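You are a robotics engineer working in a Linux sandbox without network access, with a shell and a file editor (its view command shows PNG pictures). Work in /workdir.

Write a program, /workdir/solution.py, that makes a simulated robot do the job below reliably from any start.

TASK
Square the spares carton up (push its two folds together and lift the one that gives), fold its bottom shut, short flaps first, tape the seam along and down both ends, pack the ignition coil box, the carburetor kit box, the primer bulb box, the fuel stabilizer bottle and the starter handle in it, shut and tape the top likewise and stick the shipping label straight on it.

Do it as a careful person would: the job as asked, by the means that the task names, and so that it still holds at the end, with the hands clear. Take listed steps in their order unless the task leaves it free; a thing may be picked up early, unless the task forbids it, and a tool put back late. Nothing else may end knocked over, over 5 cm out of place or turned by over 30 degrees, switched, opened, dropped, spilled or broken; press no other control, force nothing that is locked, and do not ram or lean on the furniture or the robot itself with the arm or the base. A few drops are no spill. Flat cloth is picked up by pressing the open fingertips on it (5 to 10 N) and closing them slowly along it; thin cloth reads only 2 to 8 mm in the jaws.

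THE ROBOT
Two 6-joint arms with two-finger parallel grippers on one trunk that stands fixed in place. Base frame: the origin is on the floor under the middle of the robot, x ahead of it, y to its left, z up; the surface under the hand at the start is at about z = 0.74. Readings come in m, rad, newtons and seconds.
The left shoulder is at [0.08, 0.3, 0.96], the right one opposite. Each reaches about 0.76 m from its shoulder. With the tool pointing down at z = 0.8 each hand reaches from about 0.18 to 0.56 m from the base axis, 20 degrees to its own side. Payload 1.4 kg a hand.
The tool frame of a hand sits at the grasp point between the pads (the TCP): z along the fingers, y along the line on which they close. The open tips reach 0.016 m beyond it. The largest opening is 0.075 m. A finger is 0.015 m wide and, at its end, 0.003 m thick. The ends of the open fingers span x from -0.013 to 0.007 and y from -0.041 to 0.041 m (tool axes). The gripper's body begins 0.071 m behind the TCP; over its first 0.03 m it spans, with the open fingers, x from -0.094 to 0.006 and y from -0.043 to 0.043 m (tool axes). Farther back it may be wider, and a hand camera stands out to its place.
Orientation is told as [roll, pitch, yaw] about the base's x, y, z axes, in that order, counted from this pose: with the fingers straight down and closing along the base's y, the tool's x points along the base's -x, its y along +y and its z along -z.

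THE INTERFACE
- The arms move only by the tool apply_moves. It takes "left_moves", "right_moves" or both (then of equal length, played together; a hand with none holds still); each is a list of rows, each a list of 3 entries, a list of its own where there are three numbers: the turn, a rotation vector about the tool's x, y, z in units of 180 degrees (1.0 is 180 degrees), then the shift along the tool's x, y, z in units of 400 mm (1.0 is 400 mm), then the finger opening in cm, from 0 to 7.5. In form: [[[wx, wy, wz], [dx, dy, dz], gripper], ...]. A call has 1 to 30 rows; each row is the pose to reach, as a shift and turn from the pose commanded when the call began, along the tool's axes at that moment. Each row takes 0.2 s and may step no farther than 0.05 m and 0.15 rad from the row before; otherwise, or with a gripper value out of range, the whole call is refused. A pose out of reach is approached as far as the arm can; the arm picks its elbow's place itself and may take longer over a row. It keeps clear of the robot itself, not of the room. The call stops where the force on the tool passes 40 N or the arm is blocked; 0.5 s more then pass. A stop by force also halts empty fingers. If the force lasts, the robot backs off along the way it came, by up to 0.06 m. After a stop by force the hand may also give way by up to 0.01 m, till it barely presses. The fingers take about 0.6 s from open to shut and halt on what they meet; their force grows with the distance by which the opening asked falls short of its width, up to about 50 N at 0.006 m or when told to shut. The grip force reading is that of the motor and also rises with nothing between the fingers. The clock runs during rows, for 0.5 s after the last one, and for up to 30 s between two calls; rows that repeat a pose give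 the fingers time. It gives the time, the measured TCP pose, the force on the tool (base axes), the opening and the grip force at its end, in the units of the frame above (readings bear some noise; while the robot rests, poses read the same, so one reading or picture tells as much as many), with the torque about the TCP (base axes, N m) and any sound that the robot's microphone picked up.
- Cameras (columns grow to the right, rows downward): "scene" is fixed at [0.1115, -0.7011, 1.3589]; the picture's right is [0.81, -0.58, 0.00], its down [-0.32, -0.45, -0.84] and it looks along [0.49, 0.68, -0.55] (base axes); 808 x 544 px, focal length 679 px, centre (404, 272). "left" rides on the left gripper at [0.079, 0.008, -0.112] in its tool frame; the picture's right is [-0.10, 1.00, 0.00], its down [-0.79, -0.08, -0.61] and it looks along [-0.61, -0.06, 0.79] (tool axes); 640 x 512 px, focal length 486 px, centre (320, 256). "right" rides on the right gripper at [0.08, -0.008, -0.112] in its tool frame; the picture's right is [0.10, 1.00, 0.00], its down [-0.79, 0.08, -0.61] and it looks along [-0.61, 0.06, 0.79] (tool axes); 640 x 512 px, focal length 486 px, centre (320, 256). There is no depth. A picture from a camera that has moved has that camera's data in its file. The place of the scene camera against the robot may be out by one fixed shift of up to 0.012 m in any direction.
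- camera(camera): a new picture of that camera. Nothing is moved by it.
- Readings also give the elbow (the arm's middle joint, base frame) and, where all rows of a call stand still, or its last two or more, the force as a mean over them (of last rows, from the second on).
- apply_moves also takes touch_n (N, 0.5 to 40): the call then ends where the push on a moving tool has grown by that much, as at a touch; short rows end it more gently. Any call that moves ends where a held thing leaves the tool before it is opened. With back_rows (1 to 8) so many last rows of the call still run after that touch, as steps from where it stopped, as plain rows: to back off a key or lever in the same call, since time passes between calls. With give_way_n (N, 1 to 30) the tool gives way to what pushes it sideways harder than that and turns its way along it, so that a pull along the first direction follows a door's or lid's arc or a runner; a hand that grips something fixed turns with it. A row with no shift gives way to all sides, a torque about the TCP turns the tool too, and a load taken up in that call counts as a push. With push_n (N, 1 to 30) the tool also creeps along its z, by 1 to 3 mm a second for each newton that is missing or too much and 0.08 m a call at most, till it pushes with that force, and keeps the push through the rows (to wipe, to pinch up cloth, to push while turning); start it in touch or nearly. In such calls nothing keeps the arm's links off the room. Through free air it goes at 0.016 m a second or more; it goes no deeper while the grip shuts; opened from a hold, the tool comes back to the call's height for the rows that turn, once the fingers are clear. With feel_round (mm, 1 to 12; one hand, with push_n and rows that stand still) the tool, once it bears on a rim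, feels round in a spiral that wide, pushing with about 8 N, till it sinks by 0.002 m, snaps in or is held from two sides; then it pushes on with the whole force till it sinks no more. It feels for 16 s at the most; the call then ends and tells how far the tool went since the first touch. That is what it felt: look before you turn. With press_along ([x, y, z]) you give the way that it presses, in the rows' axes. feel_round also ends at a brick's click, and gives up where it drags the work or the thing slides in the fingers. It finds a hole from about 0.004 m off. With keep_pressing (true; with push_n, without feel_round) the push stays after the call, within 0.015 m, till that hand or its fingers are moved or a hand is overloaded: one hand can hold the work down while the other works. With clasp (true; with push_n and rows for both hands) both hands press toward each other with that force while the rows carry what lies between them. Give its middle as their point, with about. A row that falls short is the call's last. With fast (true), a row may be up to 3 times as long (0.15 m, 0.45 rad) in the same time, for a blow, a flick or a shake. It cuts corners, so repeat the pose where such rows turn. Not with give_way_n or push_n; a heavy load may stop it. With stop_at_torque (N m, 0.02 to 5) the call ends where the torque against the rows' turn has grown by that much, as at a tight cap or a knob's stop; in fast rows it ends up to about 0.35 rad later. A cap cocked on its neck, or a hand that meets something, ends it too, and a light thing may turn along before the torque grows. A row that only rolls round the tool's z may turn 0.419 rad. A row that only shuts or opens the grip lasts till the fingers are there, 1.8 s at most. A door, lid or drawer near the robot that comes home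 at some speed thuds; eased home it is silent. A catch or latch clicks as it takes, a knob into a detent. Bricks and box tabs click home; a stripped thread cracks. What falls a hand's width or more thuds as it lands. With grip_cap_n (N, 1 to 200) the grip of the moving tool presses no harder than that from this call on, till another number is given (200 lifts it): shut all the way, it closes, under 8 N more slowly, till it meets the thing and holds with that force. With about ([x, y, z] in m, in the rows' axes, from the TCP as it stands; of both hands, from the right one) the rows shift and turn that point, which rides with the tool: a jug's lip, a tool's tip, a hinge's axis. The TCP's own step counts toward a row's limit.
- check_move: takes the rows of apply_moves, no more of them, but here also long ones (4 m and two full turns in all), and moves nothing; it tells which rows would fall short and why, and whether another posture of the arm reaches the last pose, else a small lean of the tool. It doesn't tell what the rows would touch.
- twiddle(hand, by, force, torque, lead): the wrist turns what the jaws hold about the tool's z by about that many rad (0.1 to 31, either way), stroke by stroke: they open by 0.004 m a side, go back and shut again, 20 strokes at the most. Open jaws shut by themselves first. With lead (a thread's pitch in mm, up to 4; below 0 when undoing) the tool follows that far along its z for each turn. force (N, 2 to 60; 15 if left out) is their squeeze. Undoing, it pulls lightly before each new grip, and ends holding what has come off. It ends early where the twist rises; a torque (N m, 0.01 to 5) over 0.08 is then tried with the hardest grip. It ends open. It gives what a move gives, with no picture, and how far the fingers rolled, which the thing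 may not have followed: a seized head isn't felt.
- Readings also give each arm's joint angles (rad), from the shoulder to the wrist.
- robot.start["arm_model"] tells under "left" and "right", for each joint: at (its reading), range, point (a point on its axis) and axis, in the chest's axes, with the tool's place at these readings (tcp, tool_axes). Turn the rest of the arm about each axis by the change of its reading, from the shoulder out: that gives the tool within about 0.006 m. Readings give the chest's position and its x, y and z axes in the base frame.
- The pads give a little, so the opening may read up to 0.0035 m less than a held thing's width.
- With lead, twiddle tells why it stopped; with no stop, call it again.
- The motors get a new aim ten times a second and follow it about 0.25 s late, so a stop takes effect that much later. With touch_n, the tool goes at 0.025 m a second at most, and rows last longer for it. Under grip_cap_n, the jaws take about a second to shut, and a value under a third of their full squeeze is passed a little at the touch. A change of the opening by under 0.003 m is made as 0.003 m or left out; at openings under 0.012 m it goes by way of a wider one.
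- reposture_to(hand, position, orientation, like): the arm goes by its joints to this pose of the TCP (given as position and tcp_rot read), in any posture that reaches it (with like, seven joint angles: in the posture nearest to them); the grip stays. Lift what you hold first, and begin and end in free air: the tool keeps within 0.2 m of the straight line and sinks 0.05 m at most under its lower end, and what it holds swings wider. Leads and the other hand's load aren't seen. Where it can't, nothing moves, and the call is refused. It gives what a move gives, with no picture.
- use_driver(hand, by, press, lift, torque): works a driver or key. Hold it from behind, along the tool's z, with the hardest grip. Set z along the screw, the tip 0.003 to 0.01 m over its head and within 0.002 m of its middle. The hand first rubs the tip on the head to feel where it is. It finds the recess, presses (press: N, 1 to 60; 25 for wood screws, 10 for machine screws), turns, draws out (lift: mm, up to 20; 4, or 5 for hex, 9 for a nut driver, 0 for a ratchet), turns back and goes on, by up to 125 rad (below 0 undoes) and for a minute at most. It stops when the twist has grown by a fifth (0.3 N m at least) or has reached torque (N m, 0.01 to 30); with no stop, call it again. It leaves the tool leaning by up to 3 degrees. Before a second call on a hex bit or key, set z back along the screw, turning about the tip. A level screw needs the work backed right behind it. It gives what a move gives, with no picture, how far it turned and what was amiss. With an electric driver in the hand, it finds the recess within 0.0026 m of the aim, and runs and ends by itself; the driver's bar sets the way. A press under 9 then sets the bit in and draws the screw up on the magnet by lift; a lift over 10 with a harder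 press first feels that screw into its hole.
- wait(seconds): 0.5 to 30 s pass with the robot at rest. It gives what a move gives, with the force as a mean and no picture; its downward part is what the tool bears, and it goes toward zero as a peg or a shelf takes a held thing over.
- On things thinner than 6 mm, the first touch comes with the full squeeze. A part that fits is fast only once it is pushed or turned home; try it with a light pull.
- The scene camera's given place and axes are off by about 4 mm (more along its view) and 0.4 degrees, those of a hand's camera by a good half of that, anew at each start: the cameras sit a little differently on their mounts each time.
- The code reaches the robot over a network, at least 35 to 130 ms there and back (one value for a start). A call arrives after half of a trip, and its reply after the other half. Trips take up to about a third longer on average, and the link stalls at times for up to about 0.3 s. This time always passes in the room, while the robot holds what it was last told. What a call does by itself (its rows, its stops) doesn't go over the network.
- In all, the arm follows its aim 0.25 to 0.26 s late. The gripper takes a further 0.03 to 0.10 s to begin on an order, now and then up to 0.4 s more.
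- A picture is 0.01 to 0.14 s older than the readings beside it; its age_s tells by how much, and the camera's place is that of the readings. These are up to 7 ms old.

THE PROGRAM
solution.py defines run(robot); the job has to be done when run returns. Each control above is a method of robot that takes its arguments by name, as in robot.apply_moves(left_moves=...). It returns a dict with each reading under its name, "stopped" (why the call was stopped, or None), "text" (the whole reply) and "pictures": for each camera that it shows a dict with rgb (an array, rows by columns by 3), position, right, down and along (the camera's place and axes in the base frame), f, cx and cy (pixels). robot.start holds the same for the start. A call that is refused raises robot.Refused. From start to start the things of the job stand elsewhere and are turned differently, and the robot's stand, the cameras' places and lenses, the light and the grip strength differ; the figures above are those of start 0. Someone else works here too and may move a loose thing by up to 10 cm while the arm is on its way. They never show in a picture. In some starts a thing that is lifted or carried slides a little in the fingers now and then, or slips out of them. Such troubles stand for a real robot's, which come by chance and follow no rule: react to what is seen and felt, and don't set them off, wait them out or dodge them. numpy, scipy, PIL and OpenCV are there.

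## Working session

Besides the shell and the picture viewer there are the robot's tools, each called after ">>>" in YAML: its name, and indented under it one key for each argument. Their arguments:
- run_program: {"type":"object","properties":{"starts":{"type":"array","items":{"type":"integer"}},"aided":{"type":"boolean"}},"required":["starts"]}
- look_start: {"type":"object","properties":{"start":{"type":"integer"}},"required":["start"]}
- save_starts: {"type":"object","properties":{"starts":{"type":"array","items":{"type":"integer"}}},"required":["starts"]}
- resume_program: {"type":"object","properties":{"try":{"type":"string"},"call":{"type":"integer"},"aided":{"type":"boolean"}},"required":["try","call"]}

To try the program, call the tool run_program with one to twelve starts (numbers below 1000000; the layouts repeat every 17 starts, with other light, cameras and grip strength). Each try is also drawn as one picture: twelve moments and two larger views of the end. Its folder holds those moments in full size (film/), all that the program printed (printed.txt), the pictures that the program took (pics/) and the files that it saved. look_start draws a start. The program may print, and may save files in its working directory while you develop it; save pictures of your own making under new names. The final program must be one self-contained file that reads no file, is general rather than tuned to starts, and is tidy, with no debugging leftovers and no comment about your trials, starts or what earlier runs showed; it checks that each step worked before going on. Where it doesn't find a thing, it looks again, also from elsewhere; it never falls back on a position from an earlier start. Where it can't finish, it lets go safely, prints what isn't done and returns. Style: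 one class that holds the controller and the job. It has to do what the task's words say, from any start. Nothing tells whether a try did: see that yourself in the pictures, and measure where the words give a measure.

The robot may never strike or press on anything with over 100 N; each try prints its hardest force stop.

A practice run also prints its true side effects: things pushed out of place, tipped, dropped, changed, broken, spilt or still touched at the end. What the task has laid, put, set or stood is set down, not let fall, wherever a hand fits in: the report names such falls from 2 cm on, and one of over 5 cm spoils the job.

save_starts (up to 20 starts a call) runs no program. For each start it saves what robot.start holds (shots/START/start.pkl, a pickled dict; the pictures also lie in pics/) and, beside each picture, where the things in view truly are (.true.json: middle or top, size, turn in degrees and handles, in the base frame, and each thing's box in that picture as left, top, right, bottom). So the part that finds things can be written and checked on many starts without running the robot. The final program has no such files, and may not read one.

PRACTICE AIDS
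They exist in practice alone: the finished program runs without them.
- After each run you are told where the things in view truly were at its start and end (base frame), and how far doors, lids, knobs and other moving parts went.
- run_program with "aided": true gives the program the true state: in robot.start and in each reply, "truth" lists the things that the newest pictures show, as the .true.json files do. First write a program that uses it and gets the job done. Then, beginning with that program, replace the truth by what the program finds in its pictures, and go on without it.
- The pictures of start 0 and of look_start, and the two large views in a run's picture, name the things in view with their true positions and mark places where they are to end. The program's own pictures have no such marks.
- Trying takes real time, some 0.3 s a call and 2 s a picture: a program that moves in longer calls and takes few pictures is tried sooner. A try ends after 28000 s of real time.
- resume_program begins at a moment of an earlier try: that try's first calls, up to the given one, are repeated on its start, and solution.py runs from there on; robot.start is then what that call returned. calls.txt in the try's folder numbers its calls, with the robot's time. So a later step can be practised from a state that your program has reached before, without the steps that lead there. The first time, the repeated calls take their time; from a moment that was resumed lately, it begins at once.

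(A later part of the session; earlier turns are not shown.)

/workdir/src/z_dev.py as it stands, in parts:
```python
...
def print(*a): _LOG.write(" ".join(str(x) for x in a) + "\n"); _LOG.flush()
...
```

```bash
cd /workdir
cat > dat.py <<'EOF'
import pickle,cv2,numpy as np,glob
def load(s,run='040'):
    st,data,T=pickle.load(open(f'/workdir/runs/{run}_start{s}/data.pkl','rb'))
    for d in data: d['pic']['rgb']=cv2.imdecode(d['pic']['rgb'],1)
    return st,data,T
def sheet(ims,cols,w,out='/workdir/v/a.png',names=None):
    h=int(w*.8); ims=[cv2.resize(np.ascontiguousarray(i[:,:,::-1]),(w,h),interpolation=cv2.INTER_AREA) for i in ims]
    for i,n in zip(ims,names or []): cv2.putText(i,str(n),(2,12),0,.45,(0,255,255))
    ims+=[ims[0]*0]*(-len(ims)%cols); cv2.imwrite(out,np.vstack([np.hstack(ims[i:i+cols]) for i in range(0,len(ims),cols)]))
EOF
python3 - <<'EOF'
from dat import *
np.set_printoptions(precision=2,suppress=True)
st,D,T=load(0); sheet([d['pic']['rgb'] for d in D],7,280,names=[f"{i} {d['cam'][0]} {d['tag']}" for i,d in enumerate(D)])
st,D,T=load(15); print([np.array(d['reading']['right_joint angles']) for d in D if d['cam']=='right'][-3:]); print(T.get('red tape gun'))
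print(st['arm_model']['right']['point'],st['arm_model']['right']['axis'])
f=open('runs/040_start15/states.pkl','rb')
try:
    while True:
        n,b=pickle.load(f)
        if n in(53,54,63,75): print(n,pickle.loads(b)['hand']['right'].q,pickle.loads(b)['hand']['right'].command[0])
except EOFError: pass
EOF
```

```text
[array([ 0.75,  0.53,  0.  ,  2.16,  1.21,  2.51, -1.02]), array([-2.38,  0.11,  0.  ,  2.19,  1.  ,  1.55,  0.17]), array([-1.64,  0.13,  0.  ,  2.15,  1.28,  1.51,  0.21])]
{'name': 'red tape gun', 'centre': [-0.172, -0.53, 0.769], 'size': [0.307, 0.125, 0.058], 'yaw': 48.0, 'tilt': 0, 'foot_top_z': [0.74, 0.798], 'handles': [[-0.222, -0.611, 0.769]]}
[[0.06, -0.3, -0.0409], [0.0794, -0.305, 0.0], [0.0794, -0.305, 0.0], [0.0723, -0.3032, 0.2639], [0.3148, -0.3664, 0.2357], [0.3536, -0.3766, 0.162], [0.3157, -0.3663, 0.1264]] [[0.0, 0.0, 1.0], [0.2524, 0.9676, 0.0], [0.0, 0.0, 0.0], [0.2524, 0.9676, 0.0], [0.2524, 0.9676, 0.0], [-0.9676, 0.2524, -0.0077], [0.01, 0.0078, -0.9999]]
53 [-0.73 -0.51  2.44  1.23  1.74 -1.33] [ 0.11 -0.44  0.93]
54 [-0.8  -0.36  2.39  1.27  1.37 -0.35] [ 0.14 -0.36  0.92]
54 [-0.8  -0.36  2.39  1.27  1.37 -0.35] [ 0.14 -0.36  0.92]
63 [-0.81 -0.35  2.39  1.27  1.37 -0.35] [ 0.14 -0.36  0.92]
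63 [-0.81 -0.35  2.39  1.27  1.37 -0.35] [ 0.14 -0.36  0.92]
75 [-0.38 -0.02  2.34  1.37  1.49  0.33] [ 0.14 -0.3   0.92]
75 [-0.38 -0.02  2.34  1.37  1.49  0.33] [ 0.14 -0.3   0.92]
```

View /workdir/v/a.png

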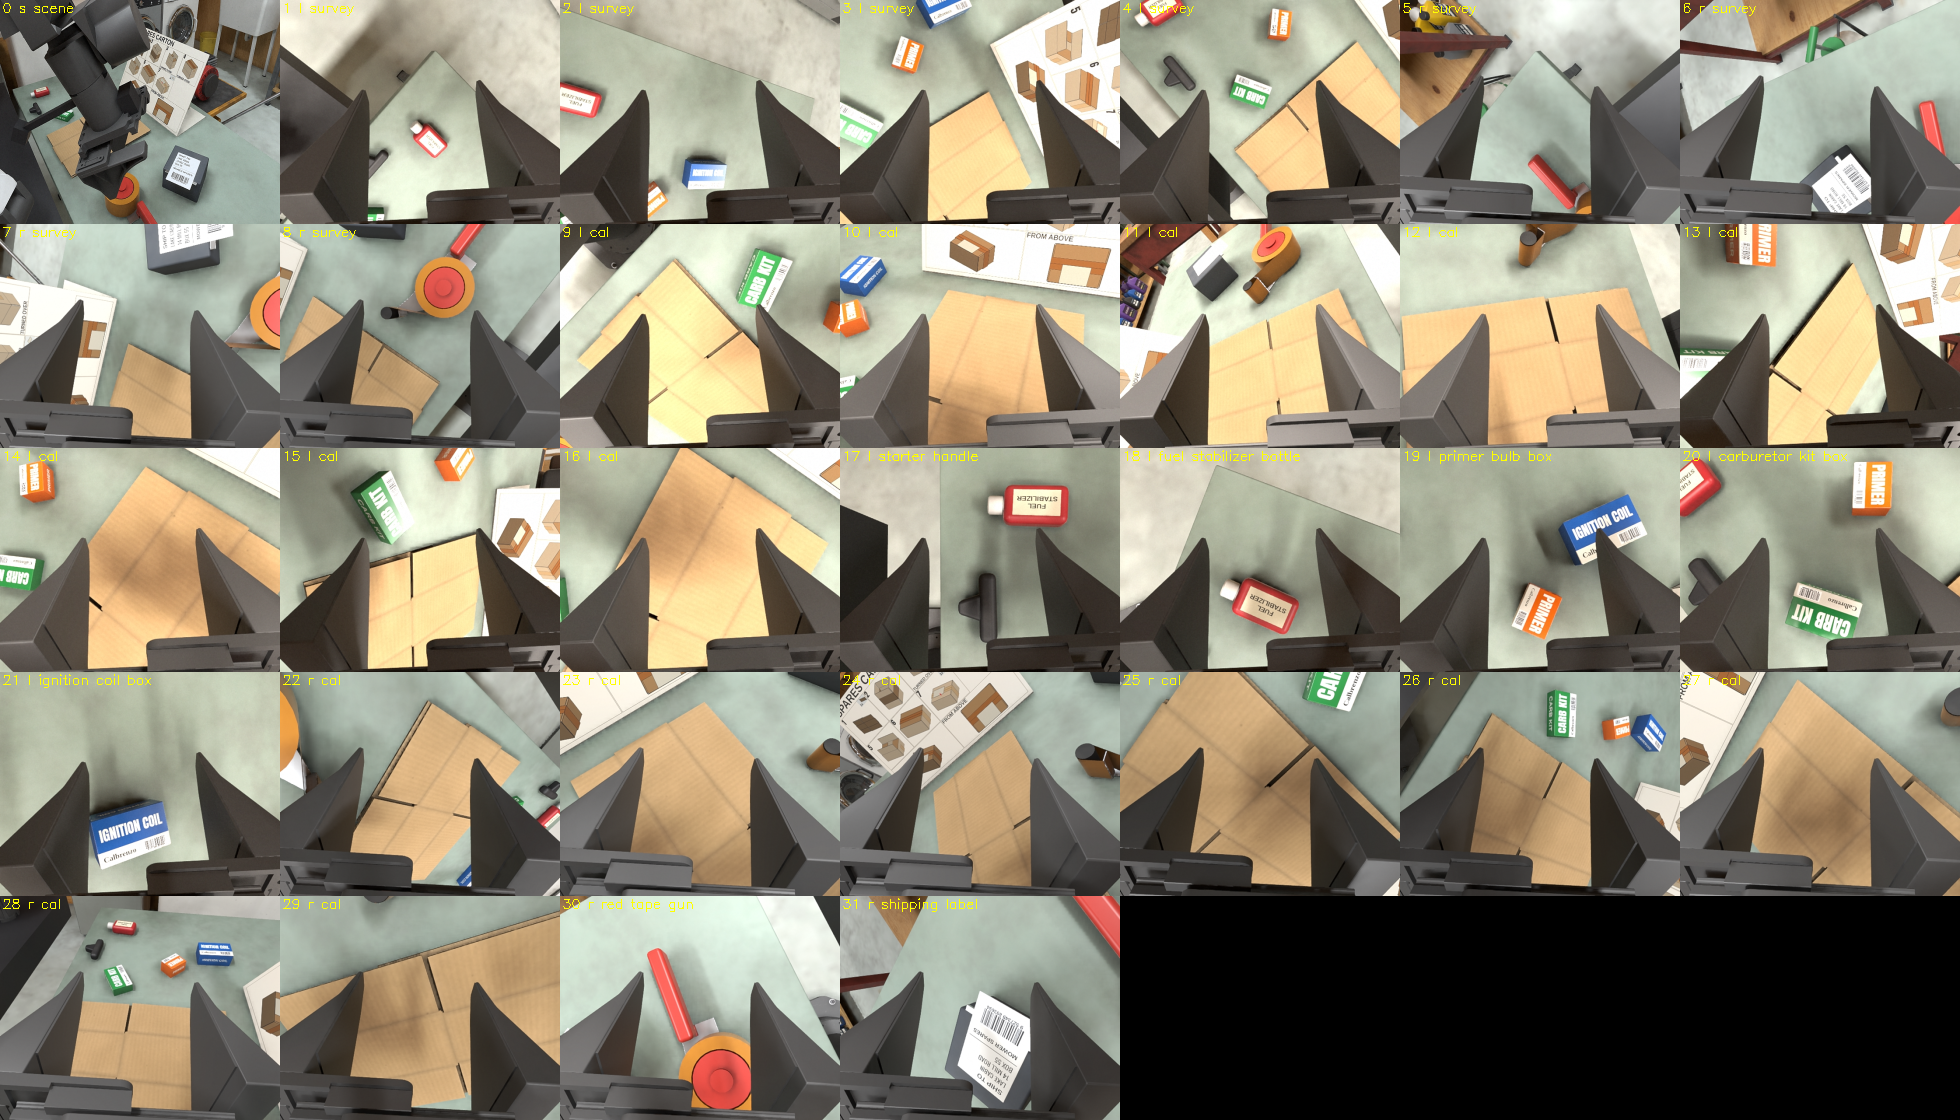

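```bash
cd /workdir; grep -h " run " runs/030_start3/log.txt runs/033_start3/log.txt | cut -c1-95; grep -h "^==" runs/030_start3/log.txt runs/033_start3/log.txt | cut -c1-70
```

```text
  #240 run -0.183 off n 7.3 side -0.2 lean 5 Fn 6.3 drag 0.5 Fside 1.1 left e [ 1. -2.  2.] 0.0
  #241 run -0.172 off n 6.6 side 0.9 lean 5 Fn 6.2 drag 1.7 Fside 1.6 left e [ 1. -1.  2.] 0.02
  #242 run -0.156 off n 6.9 side -2.3 lean 5 Fn 6.0 drag 2.3 Fside 2.0 left e [ 1. -1.  2.] 0.0
  #243 run -0.116 off n -4.3 side -7.2 lean 5 Fn 3.0 drag 3.1 Fside 1.7 left e [ 1. -2.  2.] 0.
  #244 run -0.116 off n -4.3 side -7.2 lean 5 Fn 3.0 drag 3.1 Fside 1.7 left e [ 1. -2.  2.] 0.
  #245 run -0.053 off n -3.4 side 4.4 lean -1 Fn 8.3 drag -1.3 Fside -0.7 left e [ 0. -2.  1.] 
  #247 run -0.053 off n -3.4 side 4.4 lean -1 Fn 8.3 drag -1.3 Fside -0.7 left e [ 0. -2.  1.] 
  #248 run -0.040 off n -2.5 side 0.8 lean -19 Fn 5.6 drag 0.6 Fside 0.4 left e [-1. -2. -0.] 0
  #249 run -0.020 off n -1.9 side -0.8 lean -20 Fn 6.0 drag 0.7 Fside 0.1 left e [-1. -2. -0.] 
  #256 run -0.019 off n -2.0 side -0.8 lean -20 Fn 4.6 drag 1.0 Fside 1.1 left e [ 0. -1.  1.] 
  #257 run 0.006 off n -2.6 side -1.4 lean -23 Fn 3.7 drag 0.9 Fside 1.2 left e [ 0. -2.  2.] 0
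  #258 run 0.029 off n -1.5 side -3.3 lean -29 Fn 3.3 drag 1.4 Fside 2.1 left e [-0. -1.  1.] 0
  #259 run 0.057 off n -2.1 side -3.8 lean -33 Fn 4.1 drag 1.0 Fside 1.0 left e [-0. -2.  2.] 0
  #260 run 0.081 off n -0.9 side -4.4 lean -40 Fn 3.9 drag 1.4 Fside 1.5 left e [-0. -2.  2.] 0
  #261 run 0.081 off n -0.2 side -4.4 lean -40 Fn 4.1 drag 1.2 Fside 1.3 left e [-0. -2.  2.] 0
  #262 run 0.107 off n -7.1 side -3.3 lean -42 Fn 1.0 drag 1.0 Fside 1.2 left e [-0. -2.  1.] 0
  #262 run 0.107 off n -7.1 side -3.3 lean -42 Fn 1.0 drag 1.0 Fside 1.2 left e [-0. -2.  1.] 0
  #263 run 0.138 off n -8.7 side 9.0 lean -49 Fn -0.1 drag -0.6 Fside 1.0 left e [ 0. -2.  2.] 
  #264 run 0.138 off n -8.7 side 9.0 lean -49 Fn -0.1 drag -0.6 Fside 1.0 left e [ 0. -2.  2.] 
  #265 run 0.150 off n -9.6 side 4.5 lean -53 Fn 3.8 drag 0.1 Fside -0.5 left e [-2. -2.  0.] 0
  #266 run 0.162 off n -9.4 side 4.2 lean -53 Fn 4.2 drag 0.9 Fside -0.7 left e [-2. -1. -0.] 0
  #267 run 0.177 off n -8.4 side 4.8 lean -54 Fn 4.0 drag 1.1 Fside -0.6 left e [-2. -1. -0.] 0
  #270 run 0.183 off n -9.7 side 3.8 lean -46 Fn 3.4 drag -0.8 Fside 0.7 left e [-2. -1.  1.] 0
  #271 run 0.182 off n -10.3 side 3.0 lean -41 Fn 3.1 drag -1.0 Fside 1.2 left e [-2. -1.  1.] 
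  #272 run 0.183 off n 31.1 side 1.6 lean -40 Fn -0.3 drag -1.0 Fside 0.4 left e [-2. -2.  1.] 
== gripped #222 at [ 0.413 -0.029  0.864] x -34.7 z [ 0. -0. -1.] skew
== up1 #224 at [ 0.413 -0.029  0.864] x -34.7 z [ 0. -0. -1.] skew 88 
== lift #226 at [ 0.413 -0.029  0.864] x -34.7 z [ 0. -0. -1.] skew 88
== held #230 at [ 0.411 -0.029  0.864] x -34.1 z [ 0. -0. -1.] skew 87
== pre #235 at [ 0.411 -0.029  0.864] x -34.2 z [-0. -0. -1.] skew 88 
== t0 #239 at [ 0.411 -0.029  0.864] x -34.2 z [-0.  0. -1.] skew 88 b
== t1 #244 at [ 0.411 -0.029  0.864] x -34.1 z [ 0.  0. -1.] skew 88 b
== t2 #247 at [ 0.411 -0.03   0.864] x -34.1 z [ 0. -0. -1.] skew 88 b
== t3 #251 at [ 0.411 -0.03   0.864] x -34.2 z [ 0. -0. -1.] skew 88 b
== t5 #264 at [ 0.408 -0.028  0.864] x -36.2 z [-0. -0. -1.] skew 88 b
== t6 #268 at [ 0.408 -0.028  0.864] x -36.2 z [ 0.  0. -1.] skew 88 b
== back #282 at [ 0.411 -0.026  0.864] x -36.2 z [ 0. -0. -1.] skew 88
== near #285 at [ 0.328 -0.018  0.863] x -22.3 z [ 0.    0.01 -1.  ] s
== far #288 at [ 0.328 -0.018  0.863] x -22.4 z [ 0.    0.01 -1.  ] sk
```

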